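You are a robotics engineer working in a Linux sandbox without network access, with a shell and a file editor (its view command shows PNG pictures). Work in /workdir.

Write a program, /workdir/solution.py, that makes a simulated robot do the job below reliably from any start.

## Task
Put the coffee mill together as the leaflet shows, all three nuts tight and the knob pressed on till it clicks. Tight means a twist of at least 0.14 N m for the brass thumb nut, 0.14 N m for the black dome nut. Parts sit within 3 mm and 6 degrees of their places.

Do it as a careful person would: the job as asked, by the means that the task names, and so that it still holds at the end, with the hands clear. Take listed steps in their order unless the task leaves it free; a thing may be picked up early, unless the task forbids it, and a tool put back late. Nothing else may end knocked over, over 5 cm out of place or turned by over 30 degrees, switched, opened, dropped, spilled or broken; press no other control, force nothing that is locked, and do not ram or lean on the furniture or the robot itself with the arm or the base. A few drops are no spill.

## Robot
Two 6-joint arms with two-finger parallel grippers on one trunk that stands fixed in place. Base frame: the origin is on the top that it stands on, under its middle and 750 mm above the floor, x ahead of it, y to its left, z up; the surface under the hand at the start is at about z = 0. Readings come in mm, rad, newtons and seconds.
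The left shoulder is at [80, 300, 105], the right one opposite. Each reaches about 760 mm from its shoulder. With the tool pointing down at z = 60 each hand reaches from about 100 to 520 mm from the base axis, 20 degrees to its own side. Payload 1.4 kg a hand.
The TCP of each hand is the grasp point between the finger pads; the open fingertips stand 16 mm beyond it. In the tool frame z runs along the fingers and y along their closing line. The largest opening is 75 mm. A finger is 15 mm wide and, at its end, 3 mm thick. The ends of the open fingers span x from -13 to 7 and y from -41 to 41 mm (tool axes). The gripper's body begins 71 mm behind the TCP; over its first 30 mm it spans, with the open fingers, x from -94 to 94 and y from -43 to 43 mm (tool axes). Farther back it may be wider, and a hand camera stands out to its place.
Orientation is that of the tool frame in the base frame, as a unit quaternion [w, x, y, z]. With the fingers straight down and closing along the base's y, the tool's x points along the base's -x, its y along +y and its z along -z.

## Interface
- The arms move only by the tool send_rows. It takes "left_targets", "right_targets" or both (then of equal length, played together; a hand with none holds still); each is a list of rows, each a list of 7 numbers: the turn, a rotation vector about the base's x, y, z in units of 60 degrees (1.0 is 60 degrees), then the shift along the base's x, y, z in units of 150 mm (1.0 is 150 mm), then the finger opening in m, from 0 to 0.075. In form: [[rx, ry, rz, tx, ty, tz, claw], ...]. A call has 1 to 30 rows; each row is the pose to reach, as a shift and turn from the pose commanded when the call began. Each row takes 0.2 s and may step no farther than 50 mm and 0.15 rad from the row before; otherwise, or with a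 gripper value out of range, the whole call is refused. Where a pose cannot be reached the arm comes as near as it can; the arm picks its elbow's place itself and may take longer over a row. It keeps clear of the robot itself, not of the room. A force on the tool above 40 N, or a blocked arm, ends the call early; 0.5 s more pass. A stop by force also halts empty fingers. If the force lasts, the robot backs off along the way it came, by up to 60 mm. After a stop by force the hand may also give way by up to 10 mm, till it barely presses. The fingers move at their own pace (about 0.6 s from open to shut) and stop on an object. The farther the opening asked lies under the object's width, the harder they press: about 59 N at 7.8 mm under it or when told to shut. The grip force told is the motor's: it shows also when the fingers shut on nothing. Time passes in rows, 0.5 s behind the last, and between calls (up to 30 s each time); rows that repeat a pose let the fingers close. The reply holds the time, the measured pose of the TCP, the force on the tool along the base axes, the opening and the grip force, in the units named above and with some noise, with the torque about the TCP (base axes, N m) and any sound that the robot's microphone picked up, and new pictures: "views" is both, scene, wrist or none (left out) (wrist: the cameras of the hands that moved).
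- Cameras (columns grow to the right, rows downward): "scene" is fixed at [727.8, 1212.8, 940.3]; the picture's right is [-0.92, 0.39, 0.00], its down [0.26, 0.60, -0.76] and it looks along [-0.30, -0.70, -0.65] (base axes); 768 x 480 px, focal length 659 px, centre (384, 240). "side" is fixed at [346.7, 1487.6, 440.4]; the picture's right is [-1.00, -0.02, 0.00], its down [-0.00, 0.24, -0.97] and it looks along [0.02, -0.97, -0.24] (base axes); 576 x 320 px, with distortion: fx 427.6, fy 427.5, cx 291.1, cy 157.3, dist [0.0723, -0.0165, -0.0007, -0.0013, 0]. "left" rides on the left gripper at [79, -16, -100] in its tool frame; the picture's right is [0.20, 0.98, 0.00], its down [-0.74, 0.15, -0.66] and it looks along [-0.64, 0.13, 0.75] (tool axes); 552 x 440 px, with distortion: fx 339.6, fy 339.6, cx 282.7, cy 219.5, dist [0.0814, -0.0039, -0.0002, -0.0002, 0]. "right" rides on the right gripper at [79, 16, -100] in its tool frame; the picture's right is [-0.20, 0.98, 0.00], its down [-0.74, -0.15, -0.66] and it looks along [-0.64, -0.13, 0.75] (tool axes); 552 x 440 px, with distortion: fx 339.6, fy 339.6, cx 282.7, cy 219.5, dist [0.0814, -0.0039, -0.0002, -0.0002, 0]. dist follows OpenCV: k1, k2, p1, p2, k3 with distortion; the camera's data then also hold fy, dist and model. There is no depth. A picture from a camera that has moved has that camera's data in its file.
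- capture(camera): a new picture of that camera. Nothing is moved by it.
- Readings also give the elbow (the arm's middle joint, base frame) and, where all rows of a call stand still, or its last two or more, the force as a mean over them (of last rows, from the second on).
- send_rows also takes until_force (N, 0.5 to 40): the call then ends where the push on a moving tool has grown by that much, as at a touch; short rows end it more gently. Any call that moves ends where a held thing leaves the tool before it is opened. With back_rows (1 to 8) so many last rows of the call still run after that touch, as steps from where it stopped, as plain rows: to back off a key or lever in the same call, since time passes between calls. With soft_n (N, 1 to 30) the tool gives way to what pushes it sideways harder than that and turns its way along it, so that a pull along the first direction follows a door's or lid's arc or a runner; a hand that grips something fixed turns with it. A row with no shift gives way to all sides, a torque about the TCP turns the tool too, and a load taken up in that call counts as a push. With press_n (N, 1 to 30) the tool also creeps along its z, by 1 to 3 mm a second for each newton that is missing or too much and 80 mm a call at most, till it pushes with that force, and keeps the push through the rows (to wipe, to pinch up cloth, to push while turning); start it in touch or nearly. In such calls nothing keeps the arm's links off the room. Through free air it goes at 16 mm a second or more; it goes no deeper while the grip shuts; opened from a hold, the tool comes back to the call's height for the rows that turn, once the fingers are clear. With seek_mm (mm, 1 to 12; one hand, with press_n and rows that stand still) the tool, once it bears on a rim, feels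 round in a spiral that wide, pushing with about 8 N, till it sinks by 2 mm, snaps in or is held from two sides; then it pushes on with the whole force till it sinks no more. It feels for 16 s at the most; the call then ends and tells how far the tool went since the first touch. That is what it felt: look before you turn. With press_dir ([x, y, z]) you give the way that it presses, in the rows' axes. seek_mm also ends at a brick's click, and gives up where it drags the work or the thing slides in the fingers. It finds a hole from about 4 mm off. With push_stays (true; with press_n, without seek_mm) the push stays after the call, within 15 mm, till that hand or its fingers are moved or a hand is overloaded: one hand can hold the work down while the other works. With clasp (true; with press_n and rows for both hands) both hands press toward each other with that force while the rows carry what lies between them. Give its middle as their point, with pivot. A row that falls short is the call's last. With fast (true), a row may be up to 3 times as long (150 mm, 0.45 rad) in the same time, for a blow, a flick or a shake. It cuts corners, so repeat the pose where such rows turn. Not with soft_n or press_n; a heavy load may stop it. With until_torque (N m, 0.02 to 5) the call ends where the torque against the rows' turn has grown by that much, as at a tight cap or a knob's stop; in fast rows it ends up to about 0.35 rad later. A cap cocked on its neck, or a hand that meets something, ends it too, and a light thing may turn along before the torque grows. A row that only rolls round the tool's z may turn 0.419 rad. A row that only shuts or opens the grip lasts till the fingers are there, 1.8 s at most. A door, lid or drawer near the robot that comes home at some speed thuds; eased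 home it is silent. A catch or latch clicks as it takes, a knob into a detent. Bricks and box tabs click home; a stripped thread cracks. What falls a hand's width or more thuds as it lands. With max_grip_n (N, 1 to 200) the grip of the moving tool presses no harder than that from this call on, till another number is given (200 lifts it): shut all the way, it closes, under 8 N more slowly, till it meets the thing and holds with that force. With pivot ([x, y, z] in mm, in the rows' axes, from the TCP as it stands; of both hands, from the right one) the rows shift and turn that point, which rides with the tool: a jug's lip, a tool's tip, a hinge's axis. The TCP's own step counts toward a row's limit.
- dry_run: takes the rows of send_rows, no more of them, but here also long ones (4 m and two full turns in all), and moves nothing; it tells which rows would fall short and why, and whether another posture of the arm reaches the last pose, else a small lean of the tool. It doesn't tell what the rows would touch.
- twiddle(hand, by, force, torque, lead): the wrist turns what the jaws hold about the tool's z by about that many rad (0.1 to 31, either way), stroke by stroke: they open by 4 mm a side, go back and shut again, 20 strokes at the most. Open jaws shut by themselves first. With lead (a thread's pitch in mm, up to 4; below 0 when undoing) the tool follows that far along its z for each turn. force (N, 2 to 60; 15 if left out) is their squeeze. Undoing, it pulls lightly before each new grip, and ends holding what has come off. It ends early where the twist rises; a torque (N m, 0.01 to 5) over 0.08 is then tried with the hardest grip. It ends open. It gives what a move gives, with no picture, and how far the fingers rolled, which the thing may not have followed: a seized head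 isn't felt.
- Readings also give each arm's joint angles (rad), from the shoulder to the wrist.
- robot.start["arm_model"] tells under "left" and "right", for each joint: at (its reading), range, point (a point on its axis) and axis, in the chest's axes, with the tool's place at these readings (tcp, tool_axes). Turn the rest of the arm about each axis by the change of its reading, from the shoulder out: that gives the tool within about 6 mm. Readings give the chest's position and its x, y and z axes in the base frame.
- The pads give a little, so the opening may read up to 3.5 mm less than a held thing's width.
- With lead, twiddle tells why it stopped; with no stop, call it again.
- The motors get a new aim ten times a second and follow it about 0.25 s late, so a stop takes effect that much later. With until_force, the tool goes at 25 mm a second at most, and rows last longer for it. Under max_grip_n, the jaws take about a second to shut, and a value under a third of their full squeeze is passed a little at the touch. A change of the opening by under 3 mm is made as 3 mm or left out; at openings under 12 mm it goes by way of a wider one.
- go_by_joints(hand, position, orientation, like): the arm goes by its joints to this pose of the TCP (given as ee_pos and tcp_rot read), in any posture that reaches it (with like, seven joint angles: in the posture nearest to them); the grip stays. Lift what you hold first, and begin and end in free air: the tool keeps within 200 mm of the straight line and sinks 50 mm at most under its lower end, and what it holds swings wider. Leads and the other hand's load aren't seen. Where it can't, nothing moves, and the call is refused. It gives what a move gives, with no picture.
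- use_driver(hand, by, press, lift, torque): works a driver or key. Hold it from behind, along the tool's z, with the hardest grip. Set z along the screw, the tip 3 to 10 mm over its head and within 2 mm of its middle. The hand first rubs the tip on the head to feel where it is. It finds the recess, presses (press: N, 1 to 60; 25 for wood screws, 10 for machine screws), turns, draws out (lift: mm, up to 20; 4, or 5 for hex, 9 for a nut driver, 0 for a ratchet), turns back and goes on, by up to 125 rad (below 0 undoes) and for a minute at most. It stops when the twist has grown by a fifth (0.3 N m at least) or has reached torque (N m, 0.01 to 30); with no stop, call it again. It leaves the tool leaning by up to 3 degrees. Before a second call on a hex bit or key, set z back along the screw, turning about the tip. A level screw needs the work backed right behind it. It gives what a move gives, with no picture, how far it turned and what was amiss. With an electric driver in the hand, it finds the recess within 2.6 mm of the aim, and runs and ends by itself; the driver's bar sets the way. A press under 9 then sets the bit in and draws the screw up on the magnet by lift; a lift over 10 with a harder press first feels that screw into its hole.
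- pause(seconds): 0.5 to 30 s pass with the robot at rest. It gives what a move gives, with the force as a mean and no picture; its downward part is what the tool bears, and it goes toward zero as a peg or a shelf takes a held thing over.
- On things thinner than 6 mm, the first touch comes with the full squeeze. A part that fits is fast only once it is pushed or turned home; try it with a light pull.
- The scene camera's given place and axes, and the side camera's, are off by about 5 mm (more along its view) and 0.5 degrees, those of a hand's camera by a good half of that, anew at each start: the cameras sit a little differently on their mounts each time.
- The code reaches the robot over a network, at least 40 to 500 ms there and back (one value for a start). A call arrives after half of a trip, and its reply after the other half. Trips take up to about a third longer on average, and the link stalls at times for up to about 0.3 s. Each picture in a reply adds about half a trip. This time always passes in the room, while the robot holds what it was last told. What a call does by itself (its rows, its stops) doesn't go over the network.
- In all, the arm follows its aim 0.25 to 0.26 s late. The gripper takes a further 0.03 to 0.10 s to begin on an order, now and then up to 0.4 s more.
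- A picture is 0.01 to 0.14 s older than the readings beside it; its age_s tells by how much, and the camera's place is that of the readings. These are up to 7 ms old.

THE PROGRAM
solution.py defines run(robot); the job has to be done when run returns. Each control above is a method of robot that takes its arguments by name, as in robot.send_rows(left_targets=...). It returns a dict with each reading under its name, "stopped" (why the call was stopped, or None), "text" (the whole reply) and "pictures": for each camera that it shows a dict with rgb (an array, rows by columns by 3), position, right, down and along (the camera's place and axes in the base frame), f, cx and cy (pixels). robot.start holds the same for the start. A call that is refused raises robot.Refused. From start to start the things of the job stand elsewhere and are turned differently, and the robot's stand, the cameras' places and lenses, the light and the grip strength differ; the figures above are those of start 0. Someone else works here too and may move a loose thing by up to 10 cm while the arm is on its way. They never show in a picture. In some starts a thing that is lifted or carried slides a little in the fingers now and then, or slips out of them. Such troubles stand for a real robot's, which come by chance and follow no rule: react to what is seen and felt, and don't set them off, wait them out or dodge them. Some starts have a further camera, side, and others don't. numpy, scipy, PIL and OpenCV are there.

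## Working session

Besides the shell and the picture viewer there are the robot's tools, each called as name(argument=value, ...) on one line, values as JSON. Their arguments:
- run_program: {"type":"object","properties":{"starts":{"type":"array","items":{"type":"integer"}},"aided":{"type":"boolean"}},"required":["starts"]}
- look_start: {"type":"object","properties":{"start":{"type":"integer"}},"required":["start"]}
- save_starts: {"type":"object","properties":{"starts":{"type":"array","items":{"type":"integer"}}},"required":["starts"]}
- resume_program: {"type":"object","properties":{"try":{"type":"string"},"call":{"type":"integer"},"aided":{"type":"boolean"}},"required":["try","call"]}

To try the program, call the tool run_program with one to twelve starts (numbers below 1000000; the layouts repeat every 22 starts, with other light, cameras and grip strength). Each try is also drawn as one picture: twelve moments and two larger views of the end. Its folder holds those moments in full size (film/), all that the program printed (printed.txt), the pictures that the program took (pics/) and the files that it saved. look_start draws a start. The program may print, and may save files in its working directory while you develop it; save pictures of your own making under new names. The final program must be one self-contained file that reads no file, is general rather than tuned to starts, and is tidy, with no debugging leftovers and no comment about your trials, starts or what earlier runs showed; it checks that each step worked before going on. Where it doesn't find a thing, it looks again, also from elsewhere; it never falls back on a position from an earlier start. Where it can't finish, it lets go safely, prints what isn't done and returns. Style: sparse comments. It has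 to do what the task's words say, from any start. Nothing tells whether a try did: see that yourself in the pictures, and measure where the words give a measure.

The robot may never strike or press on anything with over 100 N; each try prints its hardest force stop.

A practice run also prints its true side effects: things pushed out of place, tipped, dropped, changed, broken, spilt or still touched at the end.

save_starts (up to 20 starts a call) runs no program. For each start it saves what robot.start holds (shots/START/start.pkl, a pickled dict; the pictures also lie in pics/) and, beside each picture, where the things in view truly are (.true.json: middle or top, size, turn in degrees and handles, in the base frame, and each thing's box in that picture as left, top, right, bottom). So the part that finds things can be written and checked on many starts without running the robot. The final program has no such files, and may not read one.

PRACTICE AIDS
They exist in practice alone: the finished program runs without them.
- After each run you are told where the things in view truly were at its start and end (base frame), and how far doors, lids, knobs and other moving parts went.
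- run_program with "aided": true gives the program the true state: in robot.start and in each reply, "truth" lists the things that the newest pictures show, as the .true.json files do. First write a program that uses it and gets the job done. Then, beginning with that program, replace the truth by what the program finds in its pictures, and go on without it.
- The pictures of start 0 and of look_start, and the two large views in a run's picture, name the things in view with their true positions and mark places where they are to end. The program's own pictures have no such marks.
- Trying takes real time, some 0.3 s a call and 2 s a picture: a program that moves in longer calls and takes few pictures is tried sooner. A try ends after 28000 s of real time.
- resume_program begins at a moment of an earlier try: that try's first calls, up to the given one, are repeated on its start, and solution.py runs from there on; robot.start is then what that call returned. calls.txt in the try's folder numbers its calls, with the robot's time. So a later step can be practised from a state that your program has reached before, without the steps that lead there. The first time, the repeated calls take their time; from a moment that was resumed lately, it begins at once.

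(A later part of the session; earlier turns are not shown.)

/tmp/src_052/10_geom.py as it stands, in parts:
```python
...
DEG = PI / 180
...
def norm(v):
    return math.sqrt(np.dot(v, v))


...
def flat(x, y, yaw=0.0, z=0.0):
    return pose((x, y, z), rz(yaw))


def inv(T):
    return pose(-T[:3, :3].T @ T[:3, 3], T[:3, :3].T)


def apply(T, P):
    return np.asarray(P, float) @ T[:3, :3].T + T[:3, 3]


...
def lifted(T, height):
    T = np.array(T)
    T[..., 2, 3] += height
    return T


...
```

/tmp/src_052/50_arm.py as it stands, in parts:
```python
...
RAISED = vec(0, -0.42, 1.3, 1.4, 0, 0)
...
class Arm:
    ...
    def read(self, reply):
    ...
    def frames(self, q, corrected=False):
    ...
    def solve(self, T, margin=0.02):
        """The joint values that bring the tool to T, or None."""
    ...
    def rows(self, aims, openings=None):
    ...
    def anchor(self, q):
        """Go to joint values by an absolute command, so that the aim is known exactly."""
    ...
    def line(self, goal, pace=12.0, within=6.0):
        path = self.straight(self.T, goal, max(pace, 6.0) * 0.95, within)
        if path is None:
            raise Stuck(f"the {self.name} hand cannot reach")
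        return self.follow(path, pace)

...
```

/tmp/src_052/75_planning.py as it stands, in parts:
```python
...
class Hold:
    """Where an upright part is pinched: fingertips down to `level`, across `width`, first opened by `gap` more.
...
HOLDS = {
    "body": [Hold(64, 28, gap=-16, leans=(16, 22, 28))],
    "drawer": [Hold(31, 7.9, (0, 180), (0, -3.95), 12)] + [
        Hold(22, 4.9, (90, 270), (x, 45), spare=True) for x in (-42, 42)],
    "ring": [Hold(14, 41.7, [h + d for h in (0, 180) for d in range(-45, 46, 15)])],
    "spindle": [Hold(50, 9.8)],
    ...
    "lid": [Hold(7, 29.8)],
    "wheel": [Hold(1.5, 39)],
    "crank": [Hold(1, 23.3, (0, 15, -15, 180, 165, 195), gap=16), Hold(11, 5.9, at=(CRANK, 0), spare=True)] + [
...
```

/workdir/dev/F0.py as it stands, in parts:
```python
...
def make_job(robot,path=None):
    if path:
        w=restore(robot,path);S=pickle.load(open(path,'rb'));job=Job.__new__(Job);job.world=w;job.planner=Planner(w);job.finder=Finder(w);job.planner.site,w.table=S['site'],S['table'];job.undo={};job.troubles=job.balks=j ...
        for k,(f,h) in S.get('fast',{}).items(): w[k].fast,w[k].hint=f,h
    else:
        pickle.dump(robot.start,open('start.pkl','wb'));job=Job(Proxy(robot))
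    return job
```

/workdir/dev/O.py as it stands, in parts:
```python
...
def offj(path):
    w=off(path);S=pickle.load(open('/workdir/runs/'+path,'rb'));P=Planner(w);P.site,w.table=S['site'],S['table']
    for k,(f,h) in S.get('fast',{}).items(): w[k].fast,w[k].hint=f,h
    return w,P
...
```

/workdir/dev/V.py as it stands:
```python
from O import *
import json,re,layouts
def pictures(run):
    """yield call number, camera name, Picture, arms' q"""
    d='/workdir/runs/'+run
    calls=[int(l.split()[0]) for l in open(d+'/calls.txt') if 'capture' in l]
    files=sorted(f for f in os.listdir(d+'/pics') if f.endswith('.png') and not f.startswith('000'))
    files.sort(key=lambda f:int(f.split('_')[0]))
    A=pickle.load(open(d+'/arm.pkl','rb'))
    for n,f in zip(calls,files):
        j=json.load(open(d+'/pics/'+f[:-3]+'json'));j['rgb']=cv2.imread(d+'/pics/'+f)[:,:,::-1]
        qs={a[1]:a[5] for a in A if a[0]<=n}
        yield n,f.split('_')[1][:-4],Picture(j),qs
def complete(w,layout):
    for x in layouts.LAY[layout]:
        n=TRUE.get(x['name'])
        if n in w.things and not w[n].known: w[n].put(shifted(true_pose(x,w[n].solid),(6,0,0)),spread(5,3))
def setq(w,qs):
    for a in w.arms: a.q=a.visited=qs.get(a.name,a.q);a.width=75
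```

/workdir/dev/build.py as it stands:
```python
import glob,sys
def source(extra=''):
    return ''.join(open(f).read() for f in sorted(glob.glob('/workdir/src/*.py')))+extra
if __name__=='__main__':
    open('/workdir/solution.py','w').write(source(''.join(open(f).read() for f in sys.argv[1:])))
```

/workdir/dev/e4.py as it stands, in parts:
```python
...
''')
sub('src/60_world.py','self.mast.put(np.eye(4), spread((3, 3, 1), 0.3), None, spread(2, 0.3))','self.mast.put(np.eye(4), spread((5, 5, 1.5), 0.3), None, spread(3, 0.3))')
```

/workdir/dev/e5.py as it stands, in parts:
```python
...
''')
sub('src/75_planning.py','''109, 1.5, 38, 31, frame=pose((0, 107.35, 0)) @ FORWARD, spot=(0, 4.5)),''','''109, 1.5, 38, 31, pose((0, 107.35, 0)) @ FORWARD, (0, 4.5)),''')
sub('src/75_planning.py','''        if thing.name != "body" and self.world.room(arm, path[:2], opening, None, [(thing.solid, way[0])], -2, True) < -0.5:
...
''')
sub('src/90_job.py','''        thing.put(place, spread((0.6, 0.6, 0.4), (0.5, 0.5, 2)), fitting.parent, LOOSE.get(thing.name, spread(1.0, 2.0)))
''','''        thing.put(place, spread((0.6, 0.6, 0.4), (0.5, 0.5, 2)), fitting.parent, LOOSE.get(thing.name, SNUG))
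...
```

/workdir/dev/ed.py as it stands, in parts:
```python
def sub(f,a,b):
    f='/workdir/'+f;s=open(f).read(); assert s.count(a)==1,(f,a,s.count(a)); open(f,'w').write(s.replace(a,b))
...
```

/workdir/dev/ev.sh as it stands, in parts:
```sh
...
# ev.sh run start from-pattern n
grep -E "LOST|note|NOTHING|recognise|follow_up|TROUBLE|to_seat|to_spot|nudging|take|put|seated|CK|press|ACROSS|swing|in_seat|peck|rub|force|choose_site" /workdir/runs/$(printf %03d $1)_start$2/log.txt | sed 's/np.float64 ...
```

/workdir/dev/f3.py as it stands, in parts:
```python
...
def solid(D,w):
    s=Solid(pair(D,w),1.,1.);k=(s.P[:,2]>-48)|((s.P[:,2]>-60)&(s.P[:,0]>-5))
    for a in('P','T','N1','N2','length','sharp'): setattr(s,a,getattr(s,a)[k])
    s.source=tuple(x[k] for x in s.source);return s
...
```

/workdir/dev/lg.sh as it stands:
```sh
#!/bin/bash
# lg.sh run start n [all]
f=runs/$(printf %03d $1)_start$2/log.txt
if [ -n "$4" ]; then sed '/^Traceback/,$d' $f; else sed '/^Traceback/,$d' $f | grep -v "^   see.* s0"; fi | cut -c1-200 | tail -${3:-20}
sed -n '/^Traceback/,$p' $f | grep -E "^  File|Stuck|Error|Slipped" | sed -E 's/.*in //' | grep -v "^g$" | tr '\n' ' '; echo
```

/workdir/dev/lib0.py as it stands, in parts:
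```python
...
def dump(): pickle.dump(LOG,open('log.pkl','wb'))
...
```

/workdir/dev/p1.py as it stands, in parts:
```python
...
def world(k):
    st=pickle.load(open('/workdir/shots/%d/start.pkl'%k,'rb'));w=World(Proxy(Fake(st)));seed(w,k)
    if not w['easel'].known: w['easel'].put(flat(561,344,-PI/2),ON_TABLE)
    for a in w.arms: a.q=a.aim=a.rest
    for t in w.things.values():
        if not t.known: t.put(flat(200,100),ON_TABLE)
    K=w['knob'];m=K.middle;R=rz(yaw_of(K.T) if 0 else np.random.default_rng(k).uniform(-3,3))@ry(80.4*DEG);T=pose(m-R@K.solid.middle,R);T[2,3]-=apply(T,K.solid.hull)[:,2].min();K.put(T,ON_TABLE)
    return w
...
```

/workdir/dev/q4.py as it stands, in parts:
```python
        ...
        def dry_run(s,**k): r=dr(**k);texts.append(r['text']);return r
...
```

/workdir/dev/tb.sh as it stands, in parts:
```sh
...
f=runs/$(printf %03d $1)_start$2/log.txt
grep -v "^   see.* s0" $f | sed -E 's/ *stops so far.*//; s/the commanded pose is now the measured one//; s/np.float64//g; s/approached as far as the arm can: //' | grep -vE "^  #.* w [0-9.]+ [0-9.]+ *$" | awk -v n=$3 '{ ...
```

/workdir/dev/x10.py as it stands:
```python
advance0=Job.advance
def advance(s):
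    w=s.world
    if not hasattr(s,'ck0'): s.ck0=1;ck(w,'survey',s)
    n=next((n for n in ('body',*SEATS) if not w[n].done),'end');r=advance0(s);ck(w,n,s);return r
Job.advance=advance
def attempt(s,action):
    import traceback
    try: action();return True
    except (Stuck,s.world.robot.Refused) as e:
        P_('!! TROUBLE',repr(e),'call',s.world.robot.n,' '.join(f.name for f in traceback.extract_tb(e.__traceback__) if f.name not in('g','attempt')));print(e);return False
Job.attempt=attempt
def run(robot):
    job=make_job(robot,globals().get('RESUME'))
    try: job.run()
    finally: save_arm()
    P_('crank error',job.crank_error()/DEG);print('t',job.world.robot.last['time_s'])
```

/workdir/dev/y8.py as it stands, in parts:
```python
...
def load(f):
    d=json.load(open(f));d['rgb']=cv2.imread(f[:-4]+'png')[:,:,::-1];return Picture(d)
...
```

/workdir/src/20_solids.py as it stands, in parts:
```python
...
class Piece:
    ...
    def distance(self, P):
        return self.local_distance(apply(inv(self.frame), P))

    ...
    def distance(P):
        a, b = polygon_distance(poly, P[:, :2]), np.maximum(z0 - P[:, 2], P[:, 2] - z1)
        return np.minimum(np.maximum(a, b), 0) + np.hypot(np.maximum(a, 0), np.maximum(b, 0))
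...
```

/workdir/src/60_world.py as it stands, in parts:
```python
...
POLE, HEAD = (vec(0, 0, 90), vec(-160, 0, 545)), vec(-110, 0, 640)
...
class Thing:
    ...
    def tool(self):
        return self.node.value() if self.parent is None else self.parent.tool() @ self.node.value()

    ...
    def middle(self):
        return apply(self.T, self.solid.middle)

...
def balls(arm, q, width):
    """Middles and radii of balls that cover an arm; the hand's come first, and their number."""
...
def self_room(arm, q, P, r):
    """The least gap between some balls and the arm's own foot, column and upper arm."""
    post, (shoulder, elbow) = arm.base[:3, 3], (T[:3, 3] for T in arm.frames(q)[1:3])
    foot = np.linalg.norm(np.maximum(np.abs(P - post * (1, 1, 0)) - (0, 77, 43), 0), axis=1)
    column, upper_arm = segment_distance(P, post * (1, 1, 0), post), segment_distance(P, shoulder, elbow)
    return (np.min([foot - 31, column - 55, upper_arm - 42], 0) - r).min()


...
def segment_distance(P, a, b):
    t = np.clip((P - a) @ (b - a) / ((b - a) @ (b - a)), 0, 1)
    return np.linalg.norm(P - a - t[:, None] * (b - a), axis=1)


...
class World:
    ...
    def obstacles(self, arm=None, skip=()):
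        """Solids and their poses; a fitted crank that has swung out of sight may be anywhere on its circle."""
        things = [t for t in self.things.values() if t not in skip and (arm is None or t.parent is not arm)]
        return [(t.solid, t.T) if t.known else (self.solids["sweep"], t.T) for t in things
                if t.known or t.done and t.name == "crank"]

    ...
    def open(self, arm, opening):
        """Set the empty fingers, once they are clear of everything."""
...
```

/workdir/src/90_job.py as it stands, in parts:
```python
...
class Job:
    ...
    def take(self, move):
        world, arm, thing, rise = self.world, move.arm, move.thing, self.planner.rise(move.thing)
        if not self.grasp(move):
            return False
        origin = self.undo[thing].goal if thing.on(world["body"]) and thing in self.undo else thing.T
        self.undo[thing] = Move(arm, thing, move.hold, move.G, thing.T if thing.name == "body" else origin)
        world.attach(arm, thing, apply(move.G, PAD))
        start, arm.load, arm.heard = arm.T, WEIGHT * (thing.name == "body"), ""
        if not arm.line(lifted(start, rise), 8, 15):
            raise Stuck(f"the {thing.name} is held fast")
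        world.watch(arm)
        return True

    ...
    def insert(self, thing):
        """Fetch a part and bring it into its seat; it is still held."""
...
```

```bash
cd /workdir && cat dev/q4.py; ls dev/q*.py; sed -n 1,149p src/50_arm.py
```

```text
def run(robot):
    job=make_job(robot,'/workdir/runs/041_start332/ck_lid.pkl');w=job.world;P=job.planner
    for a in w.arms: a.read(robot.start);a.opening=min(max(a.width,0),75);a.anchor(a.q)
    job.attempt(job.recover)
    t=w['wheel'];texts=[];out=[]
    dr=robot.dry_run
    class R:
        def __getattr__(s,k): return getattr(w.robot,k)
        def dry_run(s,**k): r=dr(**k);texts.append(r['text']);return r
    for a in w.arms: a.robot=R()
    w.stand_back(t)
    al=Arm.allowed
    def allowed(a,path,op):
        ok=al(a,path,op);out.append((a.name,path,op,texts[-1]));return ok
    Arm.allowed=allowed
    P.nudging(t);pickle.dump(out,open('nud.pkl','wb'))
    a=w.right;M=[]
    for lean in (25,35,45,55):
      for z in (2,):
        for y in (180,210,240,260):
            row=''
            for x in (-50,-35,-20,-5,10,25):
                R_=hand_turn(bearing(vec(x,y,0)-a.base[:3,3]),lean*DEG);T=pose(vec(x,y,z+4)-R_[:,2]*TIP,R_)
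                path=[a.solve(lifted(T,h),.01) for h in (45,0)]
                if any(q is None for q in path): row+=' ik ';continue
                ok=al(a,path,0);m=re.search(r'row (\d+): the arm would meet the (\w+)',texts[-1])
                row+=' ok ' if ok else ' %s%s '%(m[1],m[2][0]) if m else ' ?? '
            print(lean,y,row)
dev/q1.py
dev/q2.py
dev/q3.py
dev/q4.py
dev/q5.py
# ---------------------------------------------------------------- the arms

DOWN = np.diag([-1.0, 1.0, -1.0])
UPPER, FORE, CROOK = 264.03, math.hypot(244.98, 60.03), math.atan2(60.03, 244.98)
FLANGE = pose((-44, 0, -166.3), DOWN)
STIFFNESS = vec(80, 80, 80, 10.5, 10.5, 10) * 1000
FRICTION = vec(2, 3, 4, 4, 4, 5) / 1000
LEVER = vec(350, 350, 350, 240, 170, 90)
WANDER = about((0, 0, -80), spread(0.9, 0.25))
FREE = np.inf
RAISED = vec(0, -0.42, 1.3, 1.4, 0, 0)


class Stuck(Exception):
    """A step could not be done."""


def links(q):
    a, b, c, d = rz(q[0]), ry(q[1]), ry(q[2] - PI / 2), ry(q[3] - PI / 2)
    return [pose(a[:, 0] * 20, a), pose(b[:, 2] * UPPER, b), pose(c @ (244.98, 0, 60.03), c), pose(d[:, 2] * -74, d),
            pose(R=rx(q[4])), pose(R=rz(q[5])) @ FLANGE]


def sag_terms(q):
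    """Rows of: link, axis and how much of each unknown sag this posture brings about."""
    lean, fore = q[1] + q[2] + q[3] - PI, math.sin(q[1] + q[2] - CROOK)
    return [(0, 2, q[0]), (1, 1, math.sin(q[1])), (1, 1, fore), (2, 1, fore), (3, 1, math.sin(lean)),
            (4, 0, math.cos(lean) * math.sin(q[4]))]


def hand_turn(heading, lean=0.0, bank=0.0):
    """Tool axes for fingers that point down, leant forward along the heading and banked across it."""
    return rz(heading) @ ry(-lean) @ rz(bank) @ DOWN


def quaternion_turn(q):
    return Rotation.from_quat(np.roll(q, -1)).as_matrix()


class Arm:
    """One arm. Joint values q are as read; poses are where the tool truly is believed to be."""

    def __init__(self, robot, name, belief):
        self.robot, self.name, self.belief = robot, name, belief
        self.side = 1 if name == "left" else -1
        start = robot.start
        model = start["arm_model"][name]
        self.base = pose(np.add(start["chest position"], [*model["point"][0][:2], 0]).round())
        self.lo, self.hi = np.sort([self.from_readings(v) for v in np.transpose(model["range"])], 0)
        self.lo[2] = CROOK + 0.12
        self.errors = [belief.add(spread(mm, deg)) for mm, deg in (
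            ((7, 7, 3), (0.5, 0.8, 1.3)), ((4, 1, 2), (0.3, 1.3, 0.3)), (2, (0.3, 1.3, 0.3)),
            ((3, 1, 2), (0.3, 2.2, 0.3)), (1.5, (2.2, 0.3, 0.3)), (1, (0.3, 0.3, 2.2)), ((1.5, 1.5, 3), 0.3))]
        self.sag = belief.add(spread(vec(0.25, 0.6, 0.5) * DEG, (0.5, 0.6, 0.6)))
        self.wander = belief.add(WANDER)
        self.read(start)
        self.aim, self.bias, self.visited, self.opening = self.q, np.zeros(6), self.q, OPEN
        self.held, self.held_width, self.load, self.heard = None, 0.0, 0.0, ""
        self.rest = self.usual_rest = RAISED + vec(1.1 if name == "left" else -0.5, 0, 0, 0, 0, 0)
        mount = inv(self.forward(self.q)) @ Picture(start["pictures"][name]).given
        self.mount = belief.add(spread((1.9, 1.9, 3.5), 0.35), mount)

    def from_readings(self, j):
        return vec(-self.side * j[0], j[1], j[3], j[4], self.side * (j[5] - PI / 2), self.side * j[6])

    def read(self, reply):
        q = self.from_readings(reply[self.name + "_joint angles"])
        J = self.jacobian(q)[:3]
        miss = np.subtract(reply[self.name + "_ee_pos"], self.forward(q)[:3, 3])
        self.q = q + J.T @ np.linalg.solve(J @ J.T + 1e4 * np.eye(3), miss)
        self.width, self.squeeze = reply[self.name + "_width"], reply[self.name + "_grip_force"]
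        self.force = np.array(reply.get(self.name + "_mean force", reply[self.name + "_force"]))
        self.torque = np.array(reply[self.name + "_torque"])

    def frames(self, q, corrected=False):
        T, out = self.base, []
        bend = np.zeros((7, 3))
        if corrected:
            for (link, axis, share), size in zip(sag_terms(q), self.sag.total):
                bend[link, axis] += share * size
        for k, link in enumerate(links(q) + [np.eye(4)]):
            if corrected:
                T = T @ self.errors[k].T @ pose(R=rot(bend[k])) if k < 5 else T @ self.errors[k].T
            out.append(T)
            T = T @ link
        return out

    def forward(self, q):
        return self.frames(q)[-1]

    def jacobian(self, q, point=None):
        frames = np.array(self.frames(q))
        axes = frames[range(6), :3, (2, 1, 1, 1, 0, 2)]
        point = frames[-1, :3, 3] if point is None else point
        return np.vstack([np.cross(axes, point - frames[:6, :3, 3]).T, axes.T])

    def backward(self, T):
        """Joint values of the flawless arm for a pose, or for an array of poses."""
        M = T[..., :3, :3] * (-1, 1, -1)
        x, y, z = np.moveaxis(T[..., :3, 3] + M @ (44, 0, 166.3) - self.base[:3, 3], -1, 0)
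        swing = np.arctan2(y, x)
        c, s = np.cos(swing)[..., None], np.sin(swing)[..., None]
        ahead, across = c * M[..., 0, :] + s * M[..., 1, :], c * M[..., 1, :] - s * M[..., 0, :]
        lean = np.arctan2(ahead[..., 2], M[..., 2, 2])
        x, z = np.hypot(x, y) - 20 + 74 * np.sin(lean), z + 74 * np.cos(lean)
        far = np.clip(np.hypot(x, z), 60, UPPER + FORE - 1e-3)
        shoulder = np.arctan2(x, z) - np.arccos((UPPER ** 2 + far ** 2 - FORE ** 2) / (2 * UPPER * far))
        elbow = PI + CROOK - np.arccos((UPPER ** 2 + FORE ** 2 - far ** 2) / (2 * UPPER * FORE))
        return np.stack([swing, shoulder, elbow, lean + PI - shoulder - elbow,
                         -np.arcsin(np.clip(across[..., 2], -1, 1)), np.arctan2(across[..., 0], across[..., 1])], -1)

    def leeway(self, q):
        """How far the joints are from their limits, and the wrist from passing over the base."""
        fore = q[..., 1] + q[..., 2]
        out = UPPER * np.sin(q[..., 1]) + FORE * np.sin(fore - CROOK) + 74 * np.sin(fore + q[..., 3])
        return np.minimum(np.minimum(q - self.lo, self.hi - q).min(-1), (out - 20) / 250)

    def strain(self, q):
        """How awkward a posture is; infinite near the joints' limits."""
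        leeway = self.leeway(q)
        cost = 0.15 * q[..., 5] ** 2 + 0.6 * q[..., 4] ** 2 + 0.04 / np.maximum(leeway, 0.01)
        return np.where(leeway > 0.04, cost, np.inf)

    def place(self, q):
        return self.frames(q, True)[-1] @ self.wander.T

    def solve(self, T, margin=0.02):
        """The joint values that bring the tool to T, or None."""
        guess = T
        for n in range(3):
            q = self.backward(guess)
            if self.leeway(q) < margin - (0.2, 0.02, 0)[n]:
                return None
            if n < 2:
                guess = T @ inv(self.place(q)) @ self.forward(q)
        return q

    def nearest(self, T, within=6.0):
        """The joint values that bring the tool to T, or else within so many mm of it; or None."""
        q, limits = self.solve(T, 0.005), (self.lo + 0.006, self.hi - 0.006)
        if q is not None:
            return q
        best = least_squares(lambda v: twist(self.place(v), T) * (1, 1, 1, 80, 80, 80),
                             np.clip(self.backward(T), *limits), bounds=limits, max_nfev=15)
        return best.x if norm(best.fun) < within else None

    def tool(self):
        moved = norm((self.q - self.visited) * LEVER)
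        self.belief.fade(self.wander, math.exp(-moved / 700), WANDER)
```

```bash
cd /workdir && cat > dev/q6.py <<'EOF'

def run(robot):
    job=make_job(robot,'/workdir/runs/052_start354/ck_lid.pkl');w=job.world;P=job.planner
    for a in w.arms: a.read(robot.start);a.opening=min(max(a.width,0),75);a.anchor(a.q)
    job.attempt(job.recover)
    t=w['wheel'];out=[];a=w.left;hold=HOLDS['wheel'][0]
    print('wheel',t.middle)
    T0=flat(*t.middle[:2]);obs=w.obstacles(skip=[t])
    for heading in range(0,360,8):
        for lean in range(-60,61,6):
            T=T0@hold.tool(heading*DEG,lean*DEG)
            if T[2]@(-94,0,-62,1)<2 or (T@(87,0,-107,1))[2]<21: continue
            hs=(45,30,15,0)
            path=[a.solve(lifted(T,h),.01) for h in hs]
            if path[-1] is None or path[-2] is None: continue
            own=[]
            for q in path:
                if q is None: own.append(-99);continue
                B,r,n=balls(a,q,49);own.append(self_room(a,q,B[:n],r[:n]))
            room=w.room(a,path[-1:],49,None,obs,-2,True)
            if room<-22: continue
            res={}
            good=[(h,q) for h,q in zip(hs,path) if q is not None]
            for op in (49,59,67):
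                top=RAISED+good[0][1]*(1,0,0,0,0,1)
                lead=[*np.linspace(a.aim,top,6)[1:],*np.linspace(top,good[0][1],5)[1:-1]]
                aims=lead+[q+a.lead(q) for h,q in good]
                text=w.robot.dry_run(**a.rows(aims,[op]*len(aims)))['text']
                m=re.search(r"short: row ([\d, ]+)",text);rows=[int(x) for x in m[1].replace(',',' ').split()] if m else []
                res[op]=(''.join('x' if len(lead)+1+k in rows else 'o' for k in range(len(good))),text)
            out.append((heading,lean,path,own,room,res))
    pickle.dump(out,open('probe.pkl','wb'));print(len(out))
EOF
python dev/build.py dev/H.py dev/F0.py dev/x10.py dev/q6.py
```

```text
(no output)
```

resume_program(try="052_start354", call=458, aided=true)

```text
start 354: the program ran to its end; ended at 1050 s after 616 calls; force stops 0; side effects: none; picture: runs/054_start354/film.png
truly, at the start (base frame, mm): coffee mill body middle [387.0, 228.0, 47.0], turned -42.0 degrees; grounds drawer middle [258.0, 473.0, 21.0], turned -17.0 degrees; ring burr middle [96.0, 101.0, 11.0], turned -137.0 degrees; burr spindle middle [240.0, 168.0, 63.0], turned -126.0 degrees; copper hopper middle [669.0, 577.0, 23.0], turned 126.0 degrees; hopper lid middle [173.0, -49.0, 7.0], turned 123.0 degrees; grind wheel middle [-3.0, 228.0, 5.0], turned -61.0 degrees; steel crank middle [116.0, 407.0, 12.0], turned 155.0 degrees; brass thumb nut middle [480.0, 448.0, 8.0], turned -71.0 degrees; brass thumb nut middle [701.0, 433.0, 8.0], turned -168.0 degrees; black dome nut middle [313.0, 142.0, 10.0], turned -20.0 degrees; crank knob middle [508.0, 295.0, 13.0], turned 133.0 degrees; leaflet middle [598.0, 88.0, 133.0], turned -128.0 degrees; spindle block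 middle [240.0, 168.0, 7.0], turned -126.0 degrees
truly, at the end (base frame, mm): coffee mill body middle [409.0, 216.0, 47.0], turned -136.0 degrees; grounds drawer middle [389.0, 235.0, 31.0], turned -136.0 degrees; burr spindle middle [408.0, 216.0, 111.0], turned -136.0 degrees; copper hopper middle [408.0, 216.0, 99.0], turned 44.0 degrees; hopper lid middle [409.0, 216.0, 129.0], turned 174.0 degrees; grind wheel middle [-3.0, 228.0, 5.0], turned -61.0 degrees; steel crank middle [116.0, 407.0, 12.0], turned 155.0 degrees; brass thumb nut middle [407.0, 144.0, 89.0], turned -179.0 degrees; brass thumb nut middle [409.0, 288.0, 89.0], turned -137.0 degrees; black dome nut middle [313.0, 142.0, 10.0], turned -20.0 degrees; crank knob middle [508.0, 295.0, 13.0], turned 133.0 degrees
wheel [ -6.42 225.77   4.8 ]
204
```

```bash
cd /workdir && python - <<'EOF'
import pickle,numpy as np,re
np.set_printoptions(precision=2,suppress=True)
o=pickle.load(open('runs/054_start354/probe.pkl','rb'))
for h,l,path,own,room,res in o:
    if res[49][0][-2:]=='oo': print(h,l,path[-1],np.round(own).astype(int),round(room),[res[k][0] for k in res])
print(len(o))
EOF
```

```text
160 -24 [-2.93 -0.11  2.54  1.06  0.26 -0.58] [9 9 7 5] -14 ['oooo', 'oooo', 'oooo']
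168 -24 [-2.86 -0.08  2.51  1.07  0.24 -0.52] [ 6  3  0 -1] -15 ['oooo', 'oooo', 'oooo']
168 -18 [-2.81 -0.2   2.55  1.04  0.2  -0.58] [9 5 3 1] 0 ['oooo', 'oooo', 'oooo']
176 -18 [-2.74 -0.17  2.52  1.05  0.18 -0.51] [ 1 -2 -5 -7] -7 ['oooo', 'oooo', 'oooo']
176 -12 [-2.7  -0.29  2.57  1.03  0.14 -0.57] [ 3 -1 -3 -6] -6 ['oooo', 'oooo', 'oooo']
200 -36 [-2.59  0.25  2.31  1.18  0.16 -0.23] [-5 -6 -7 -6] -17 ['oooo', 'oooo', 'oooo']
208 -36 [-2.51  0.27  2.29  1.19  0.13 -0.18] [-5 -6 -6 -6] -6 ['oooo', 'oooo', 'oooo']
216 -36 [-2.43  0.27  2.28  1.2   0.09 -0.13] [-4 -5 -5 -4] -4 ['oooo', 'oooo', 'oooo']
224 -36 [-2.35  0.28  2.27  1.2   0.06 -0.08] [-2 -2 -2 -2] -2 ['oooo', 'oooo', 'oooo']
204
```

```bash
cd /workdir && python - <<'EOF'
import pickle,numpy as np,re
o=pickle.load(open('runs/054_start354/probe.pkl','rb'))
D={(h,l):(own,room,res,path) for h,l,path,own,room,res in o}
L=sorted({l for h,l in D});print('    ',' '.join('%9d'%l for l in L))
for h in sorted({h for h,l in D}):
    print('%4d'%h,' '.join(('%4s/%-4d'%(D[h,l][2][49][0],D[h,l][1]) if (h,l) in D else ' '*9) for l in L))
import collections
c=collections.Counter(re.sub(r'[\d.]+','N',m) for v in D.values() for m in re.findall(r'row \d+: ([^;)]*)',v[2][49][1]))
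print(c)
print(D[168,-12][2][49][1] if (168,-12) in D else '')
print(list(D.values())[5][2][49][1])
EOF
```

```text
           -36       -30       -24       -18       -12        -6         0         6        12        18        24        30        36
 112                                                   xxxx/-20  xxxx/-21                                                             
 120                                                   xxxx/-16  xxxx/-17  xxxx/-17  xxxx/-17                                         
 128                                                   xxxx/-12  xxxx/-13  xxxx/-14  xxxx/-14  xxxx/-13                               
 136                                         xxxx/-7   xxxx/-10  xxxx/-11  xxxx/-12  xxxx/-13  xxxx/-13  xxxx/-12                     
 144                                         xxxx/-2   xxxx/-7   xxxx/-10  xxxx/-12  xxxx/-13  xxxx/-12  xxxx/-13                     
 152                               xxxx/2    xxxx/2    xxxx/-3   xxxx/-8   xxxx/-11  xxxx/-14  xxxx/-15  xxxx/-15  xxxx/-14           
 160                     oooo/-13  oxxx/0    xxxx/3    xxxx/1    xxxx/-4   xxxx/-10  xxxx/-14  xxxx/-17  xxxx/-18  xxxx/-18           
 168                     oooo/-14  oooo/0    oxxx/2    xxxx/3    xxxx/-1   xxxx/-7   xxxx/-13  xxxx/-18  xxxx/-21            xxxx/-21 
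 176                     ooox/-13  oooo/-7   oooo/-5   oxxx/-6   xxxx/-6   xxxx/-4   xxxx/-11  xxxx/-17  xxxx/-21                     
 184                     ooxx/-12  ooxx/-15  ooxx/-15  ooxx/-16  oxxx/-17  xxxx/-15  xxxx/-11  xxxx/-15  xxxx/-20                     
 192           ooox/-16  ooxx/-17  oxxx/-21                                                                                           
 200 oooo/-16  ooox/-13  oxxx/-20                                                                                                     
 208 oooo/-5   ooox/-13  ooxx/-21                                                                                                     
 216 oooo/-3   ooox/-11  oxxx/-20                                                                                                     
 224 oooo/-1   ooox/-9   oxxx/-17                                                                                                     
 232 xxxx/1    xxxx/-5   xxxx/-13  xxxx/-21                                                                                           
 240 xxxx/3    xxxx/-1   xxxx/-7   xxxx/-14  xxxx/-20                                                                                 
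 248 xxxx/3    xxxx/3    xxxx/-1   xxxx/-6   xxxx/-11  xxxx/-15  xxxx/-21                      xxxx/-18  xxxx/-14  xxxx/-18           
 256 xxxx/-7   xxxx/3    xxxx/3    xxxx/1    xxxx/-1   xxxx/-5   xxxx/-9   xxxx/-10  xxxx/-8   xxxx/-9   xxxx/-16  xxxx/-21           
 264 xxxx/-16  xxxx/-4   xxxx/0    xxxx/-2   xxxx/-3   xxxx/-4   xxxx/-5   xxxx/-5   xxxx/-6   xxxx/-12  xxxx/-19                     
 272           xxxx/-16  xxxx/-5   xxxx/-4   xxxx/-4   xxxx/-4   xxxx/-4   xxxx/-4   xxxx/-8   xxxx/-15  xxxx/-21                     
 280           xxxx/-18  xxxx/-6   xxxx/-6   xxxx/-6   xxxx/-5   xxxx/-6   xxxx/-5   xxxx/-11  xxxx/-17                               
 288 xxxx/-16  xxxx/-10  xxxx/-9   xxxx/-9   xxxx/-9   xxxx/-9   xxxx/-8   xxxx/-7   xxxx/-13  xxxx/-18  xxxx/-21                     
 296 xxxx/-15  xxxx/-15  xxxx/-14  xxxx/-13  xxxx/-13  xxxx/-13  xxxx/-11  xxxx/-10  xxxx/-14  xxxx/-17  xxxx/-19  xxxx/-18  xxxx/-17 
 304 xxxx/-21  xxxx/-21  xxxx/-20  xxxx/-19  xxxx/-18  xxxx/-17  xxxx/-16  xxxx/-14  xxxx/-14  xxxx/-15  xxxx/-15  xxxx/-14  xxxx/-14 
 312                                                             xxxx/-20  xxxx/-17  xxxx/-13  xxxx/-12  xxxx/-13  xxxx/-12           
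 320                                                                       xxxx/-17  xxxx/-13  xxxx/-13  xxxx/-12                     
 328                                                                       xxxx/-16  xxxx/-14  xxxx/-13  xxxx/-12                     
 336                                                             xxxx/-21  xxxx/-17  xxxx/-17  xxxx/-16                               
 344                                                             xxxx/-21                                                             
Counter({"the arm would meet the robot's body": 195})
left hand would fall short: row 10, 11, 12 (row 10: the arm would meet the robot's body; short by 14.0 mm and 0.0 rad; another posture of the arm reaches the last pose)
left hand would fall short: row 9, 10, 11, 12 (row 9: the arm would meet the robot's body; short by 27.0 mm and 0.157 rad; no clear posture reaches the last pose from here)
```

```bash
cd /workdir/dev && cat > t60.py <<'EOF'
from V import *
w,P=offj('052_start354/ck_lid.pkl');a=w.left
o=pickle.load(open('/workdir/runs/054_start354/probe.pkl','rb'))
for h,l,path,own,room,res in o:
    if res[49][0][:2]=='oo' or (h,l) in((160,-18),(168,-12),(152,-18),(232,-36),(240,-36),(176,-6),(248,-30),(160,-12)):
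        s=''
        for q in (path[0],path[-1]):
            B,r,n=balls(a,q,49);post=a.base[:3,3];sh,el=(T[:3,3] for T in a.frames(q)[1:3])
            foot=np.linalg.norm(np.maximum(np.abs(B[:n]-post*(1,1,0))-(0,77,43),0),axis=1)-31-r[:n]
            col=segment_distance(B[:n],post*(1,1,0),post)-55-r[:n];up=segment_distance(B[:n],sh,el)-42-r[:n]
            pole=segment_distance(B,*POLE)-26-r;m=w.mast.solid.distance(apply(inv(w.mast.T),B))-r;fl=B[:,2]+2-r
            s+=' | '+' '.join('%s%4.0f(%d)'%(k,v.min(),v.argmin()-n) for k,v in dict(foot=foot,col=col,up=up,pole=pole,mast=m,floor=fl).items())
        print(h,l,res[49][0],round(room),s)
EOF
python t60.py
```

```text
152 -18 xxxx 2  | foot  16(-152) col   6(-40) up   1(-40) pole 166(-172) mast 139(-172) floor  49(-290) | foot  15(-152) col   6(-40) up   9(-12) pole 169(-160) mast 134(-172) floor   4(-290)
160 -24 oooo -14  | foot  19(-152) col  16(-52) up   9(-40) pole 165(-172) mast 137(-172) floor  49(-290) | foot  18(-152) col  12(-7) up   5(-7) pole 168(-160) mast 132(-172) floor   4(-290)
160 -18 oxxx 1  | foot  19(-152) col  12(-40) up   5(-40) pole 161(-160) mast 134(-172) floor  49(-290) | foot  18(-152) col  11(-7) up   9(-7) pole 164(-160) mast 130(-172) floor   4(-290)
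160 -12 xxxx 4  | foot  19(-152) col   8(-40) up   1(-40) pole 158(-160) mast 131(-160) floor  49(-290) | foot  19(-152) col   7(-40) up   8(-12) pole 161(-160) mast 128(-172) floor   4(-290)
168 -24 oooo -15  | foot  22(-152) col  17(-152) up   6(-7) pole 159(-160) mast 132(-172) floor  49(-290) | foot  22(-152) col   9(-7) up  -1(-7) pole 162(-160) mast 128(-160) floor   4(-290)
168 -18 oooo 0  | foot  22(-152) col  17(-152) up   9(-7) pole 157(-160) mast 130(-160) floor  49(-290) | foot  22(-152) col   5(-7) up   1(-7) pole 160(-160) mast 127(-172) floor   4(-290)
168 -12 oxxx 3  | foot  22(-152) col  13(-40) up   6(-40) pole 155(-160) mast 128(-160) floor  49(-290) | foot  22(-152) col   3(-7) up   4(-7) pole 157(-160) mast 125(-172) floor   4(-290)
176 -24 ooox -14  | foot  26(-152) col  19(-152) up  -0(-7) pole 155(-8) mast 128(-160) floor  49(-290) | foot  25(-152) col   6(-7) up  -7(-7) pole 157(-160) mast 124(-160) floor   4(-290)
176 -18 oooo -7  | foot  26(-152) col  19(-152) up   1(-7) pole 153(-8) mast 127(-160) floor  49(-290) | foot  25(-152) col  -1(-7) up  -7(-7) pole 155(-8) mast 124(-8) floor   4(-290)
176 -12 oooo -6  | foot  26(-152) col  18(-40) up   3(-7) pole 151(-8) mast 126(-160) floor  49(-290) | foot  26(-152) col  -5(-7) up  -6(-7) pole 153(-8) mast 123(-8) floor   4(-290)
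176 -6 oxxx -7  | foot  26(-152) col  13(-40) up   6(-7) pole 150(-8) mast 125(-160) floor  49(-290) | foot  26(-152) col  -7(-7) up  -2(-7) pole 151(-8) mast 122(-8) floor   4(-290)
184 -24 ooxx -13  | foot  29(-153) col  21(-152) up  -5(-7) pole 148(-8) mast 123(-8) floor  49(-290) | foot  29(-153) col   3(-7) up -13(-7) pole 151(-8) mast 117(-13) floor   4(-290)
184 -18 ooxx -15  | foot  29(-153) col  21(-152) up  -6(-7) pole 147(-8) mast 123(-8) floor  49(-290) | foot  29(-153) col  -5(-7) up -15(-7) pole 150(-8) mast 118(-13) floor   4(-290)
184 -12 ooxx -15  | foot  29(-153) col  20(-7) up  -6(-7) pole 147(-8) mast 123(-8) floor  49(-290) | foot  29(-153) col -12(-7) up -15(-7) pole 149(-8) mast 118(-18) floor   4(-290)
184 -6 ooxx -17  | foot  30(-153) col  14(-7) up  -5(-7) pole 139(-1) mast 123(-8) floor  49(-290) | foot  29(-153) col -17(-7) up -13(-7) pole 146(-1) mast 119(-8) floor   4(-290)
192 -30 ooox -16  | foot  26(-285) col  24(-152) up  -7(-7) pole 142(-8) mast 112(-170) floor  49(-290) | foot  26(-285) col  14(-7) up -12(-7) pole 145(-8) mast 106(-18) floor   4(-290)
192 -24 ooxx -17  | foot  26(-285) col  24(-152) up -10(-7) pole 138(1) mast 113(-170) floor  49(-290) | foot  26(-285) col   2(-7) up -17(-7) pole 144(1) mast 106(-18) floor   4(-290)
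200 -36 oooo -17  | foot  23(-285) col  27(-152) up  -5(-7) pole 125(2) mast  96(-23) floor  49(-290) | foot  22(-285) col  27(-152) up  -6(-7) pole 129(2) mast  94(-18) floor   4(-290)
200 -30 ooox -13  | foot  23(-285) col  27(-152) up  -9(-7) pole 124(1) mast  98(-23) floor  49(-290) | foot  22(-285) col  14(-7) up -13(-7) pole 128(2) mast  94(-23) floor   4(-290)
208 -36 oooo -6  | foot  20(-284) col  31(-152) up  -5(-7) pole 106(2) mast  80(-23) floor  49(-290) | foot  19(-284) col  29(-7) up  -6(-7) pole 110(2) mast  79(-23) floor   4(-290)
208 -30 ooox -13  | foot  19(-284) col  31(-152) up  -9(-7) pole 104(1) mast  83(-23) floor  49(-290) | foot  19(-284) col  16(-7) up -13(-7) pole 111(2) mast  79(-23) floor   4(-290)
208 -24 ooxx -21  | foot  19(-284) col  31(-152) up -14(-7) pole 103(1) mast  88(-23) floor  49(-290) | foot  19(-284) col   2(-7) up -21(-7) pole 109(1) mast  80(-23) floor   4(-290)
216 -36 oooo -4  | foot  16(-284) col  34(-153) up  -4(-7) pole  86(1) mast  67(-23) floor  49(-290) | foot  15(-284) col  31(-7) up  -4(-7) pole  90(2) mast  65(-23) floor   4(-290)
216 -30 ooox -12  | foot  16(-284) col  34(-153) up  -8(-7) pole  84(1) mast  71(-23) floor  49(-290) | foot  15(-284) col  17(-7) up -12(-7) pole  92(1) mast  66(-23) floor   4(-290)
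224 -36 oooo -2  | foot  13(-284) col  38(-153) up  -2(-7) pole  64(1) mast  56(-23) floor  49(-290) | foot  12(-284) col  33(-7) up  -2(-7) pole  71(2) mast  53(-23) floor   4(-290)
224 -30 ooox -9  | foot  13(-284) col  38(-153) up  -6(-7) pole  64(1) mast  61(-23) floor  49(-290) | foot  12(-284) col  19(-7) up  -9(-7) pole  72(1) mast  55(-23) floor   4(-290)
232 -36 xxxx 1  | foot  11(-284) col  38(-285) up   1(-7) pole  42(1) mast  47(-23) floor  49(-290) | foot  10(-284) col  36(-7) up   1(-7) pole  52(1) mast  45(-23) floor   4(-290)
240 -36 xxxx 4  | foot   9(-284) col  34(-285) up   5(-7) pole  20(1) mast  41(-23) floor  49(-290) | foot   8(-284) col  34(-285) up   5(-7) pole  30(1) mast  31(-1) floor   4(-290)
248 -30 xxxx 4  | foot   8(-284) col  31(-284) up   7(-7) pole  14(1) mast  37(-1) floor  49(-290) | foot   7(-284) col  27(-7) up   4(-7) pole  19(1) mast  24(-1) floor   4(-290)
```

```bash
cd /workdir && cat > /tmp/e3.py <<'EOF'
import sys; sys.path.insert(0,'/workdir/dev')
from ed import *
sub('src/60_world.py','upper_arm - 42], 0)','upper_arm - 36], 0)')
sub('src/75_planning.py','"wheel": [Hold(1.5, 39)],','"wheel": [Hold(1.5, 39, range(0, 360, 5), leans=range(-60, 61, 6))],')
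EOF
python /tmp/e3.py
cat > dev/r354.py <<'EOF'
RES=[(981,'/workdir/runs/052_start354/ck_lid.pkl',None,None)]
adv_=Job.advance
Job.advance=lambda s:not s.world['wheel'].done and adv_(s)
EOF
python dev/build.py dev/H.py dev/F0.py dev/x10.py dev/r1.py dev/r354.py
```

```text
(no output)
```

resume_program(try="052_start354", call=458, aided=true)

```text
start 354: the program ran to its end; ended at 1756 s after 1571 calls; force stops 0; side effects: none; picture: runs/055_start354/film.png
truly, at the start (base frame, mm): coffee mill body middle [387.0, 228.0, 47.0], turned -42.0 degrees; grounds drawer middle [258.0, 473.0, 21.0], turned -17.0 degrees; ring burr middle [96.0, 101.0, 11.0], turned -137.0 degrees; burr spindle middle [240.0, 168.0, 63.0], turned -126.0 degrees; copper hopper middle [669.0, 577.0, 23.0], turned 126.0 degrees; hopper lid middle [173.0, -49.0, 7.0], turned 123.0 degrees; grind wheel middle [-3.0, 228.0, 5.0], turned -61.0 degrees; steel crank middle [116.0, 407.0, 12.0], turned 155.0 degrees; brass thumb nut middle [480.0, 448.0, 8.0], turned -71.0 degrees; brass thumb nut middle [701.0, 433.0, 8.0], turned -168.0 degrees; black dome nut middle [313.0, 142.0, 10.0], turned -20.0 degrees; crank knob middle [508.0, 295.0, 13.0], turned 133.0 degrees; leaflet middle [598.0, 88.0, 133.0], turned -128.0 degrees; spindle block middle [240.0, 168.0, 7.0], turned -126.0 degrees
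truly, at the end (base frame, mm): coffee mill body middle [409.0, 216.0, 47.0], turned -136.0 degrees; grounds drawer middle [389.0, 235.0, 31.0], turned -136.0 degrees; burr spindle middle [408.0, 216.0, 111.0], turned -136.0 degrees; copper hopper middle [408.0, 216.0, 99.0], turned 44.0 degrees; hopper lid middle [409.0, 216.0, 129.0], turned 174.0 degrees; grind wheel middle [5.0, 230.0, 5.0], turned -66.0 degrees; steel crank middle [116.0, 407.0, 12.0], turned 155.0 degrees; brass thumb nut middle [407.0, 144.0, 89.0], turned -179.0 degrees; brass thumb nut middle [409.0, 288.0, 89.0], turned -137.0 degrees; black dome nut middle [313.0, 142.0, 10.0], turned -20.0 degrees; crank knob middle [508.0, 295.0, 13.0], turned 133.0 degrees
the wheel is held fast
the wheel is out of reach
the wheel is out of reach
the wheel is out of reach
the wheel is out of reach
the wheel is out of reach
the wheel is held fast
the wheel is held fast
Not in place: wheel, crank, dome, knob
t 1755.5
```

```bash
cd /workdir; dev/lg.sh 55 354 60 | grep -v "^   see" | sed -E 's/ *stops so far.*//; s/np.float64//g; s/  +/ /g' | head -30
```

```text
!! TROUBLE Stuck('the wheel is held fast') call 484 work <lambda> advance advance fit insert fetch take
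 #486 send t1020 n2 l [-3.2, 214.1, 58.1] F [-1.1, 0.2, -2.1] T [-0.03, 0.01, 0.01] w 38.2 59.7 left hand out of reach, approached as far as the arm can: row 1 (row 1: the arm would meet the robot's
 truth wheel [0.0, 229.0, 5.0] -62.0 0 [0.0, 10.0] est-true [-3.5 -2.8 -0.2] yaw 0.2 tilt 0.0
 put ('wheel', array([ 2.6, 1.1, -0. , -0. , -0. , -0.2]), None)
 to_seat none wheel
 stand_back (False, [(1.1), (-0.5)])
 stand_back (True, [(0.86), (-0.5)])
 to_spot none wheel
 lose ('LOST', 'wheel', array([ -4., 226., 5.]))
!! TROUBLE Stuck('the wheel is out of reach') call 629 work <lambda> advance advance fit insert fetch rearrange
 note ('wheel', 'worth 0.57', array([ -3., 228., 5.]), 'yaw 0 tilt 0', (array([-3., -1., -0.]), -62.0, 0))
 to_seat none wheel
 stand_back (True, [(1.1), (-0.5)])
 to_seat none wheel
 stand_back (True, [(0.85), (-0.5)])
 to_spot none wheel
 lose ('LOST', 'wheel', array([ -3., 228., 5.]))
!! TROUBLE Stuck('the wheel is out of reach') call 1046 work <lambda> advance advance fit insert fetch rearrange
 note ('wheel', 'worth 0.63', array([ -4., 227., 5.]), 'yaw -3 tilt 0', (array([-4., -2., -0.]), -62.0, 0))
 to_seat none wheel
 stand_back (True, [(1.1), (-0.5)])
 to_seat none wheel
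 stand_back (True, [(0.85), (-0.5)])
 to_spot none wheel
 lose ('LOST', 'wheel', array([ -4., 227., 5.]))
!! TROUBLE Stuck('the wheel is out of reach') call 1590 work <lambda> advance advance fit insert fetch rearrange
 note ('wheel', 'worth 0.57', array([ -4., 227., 5.]), 'yaw 2 tilt 0', (array([-4., -2., -0.]), -62.0, 0))
 to_seat none wheel
 stand_back (True, [(1.1), (-0.5)])
 to_seat none wheel
```

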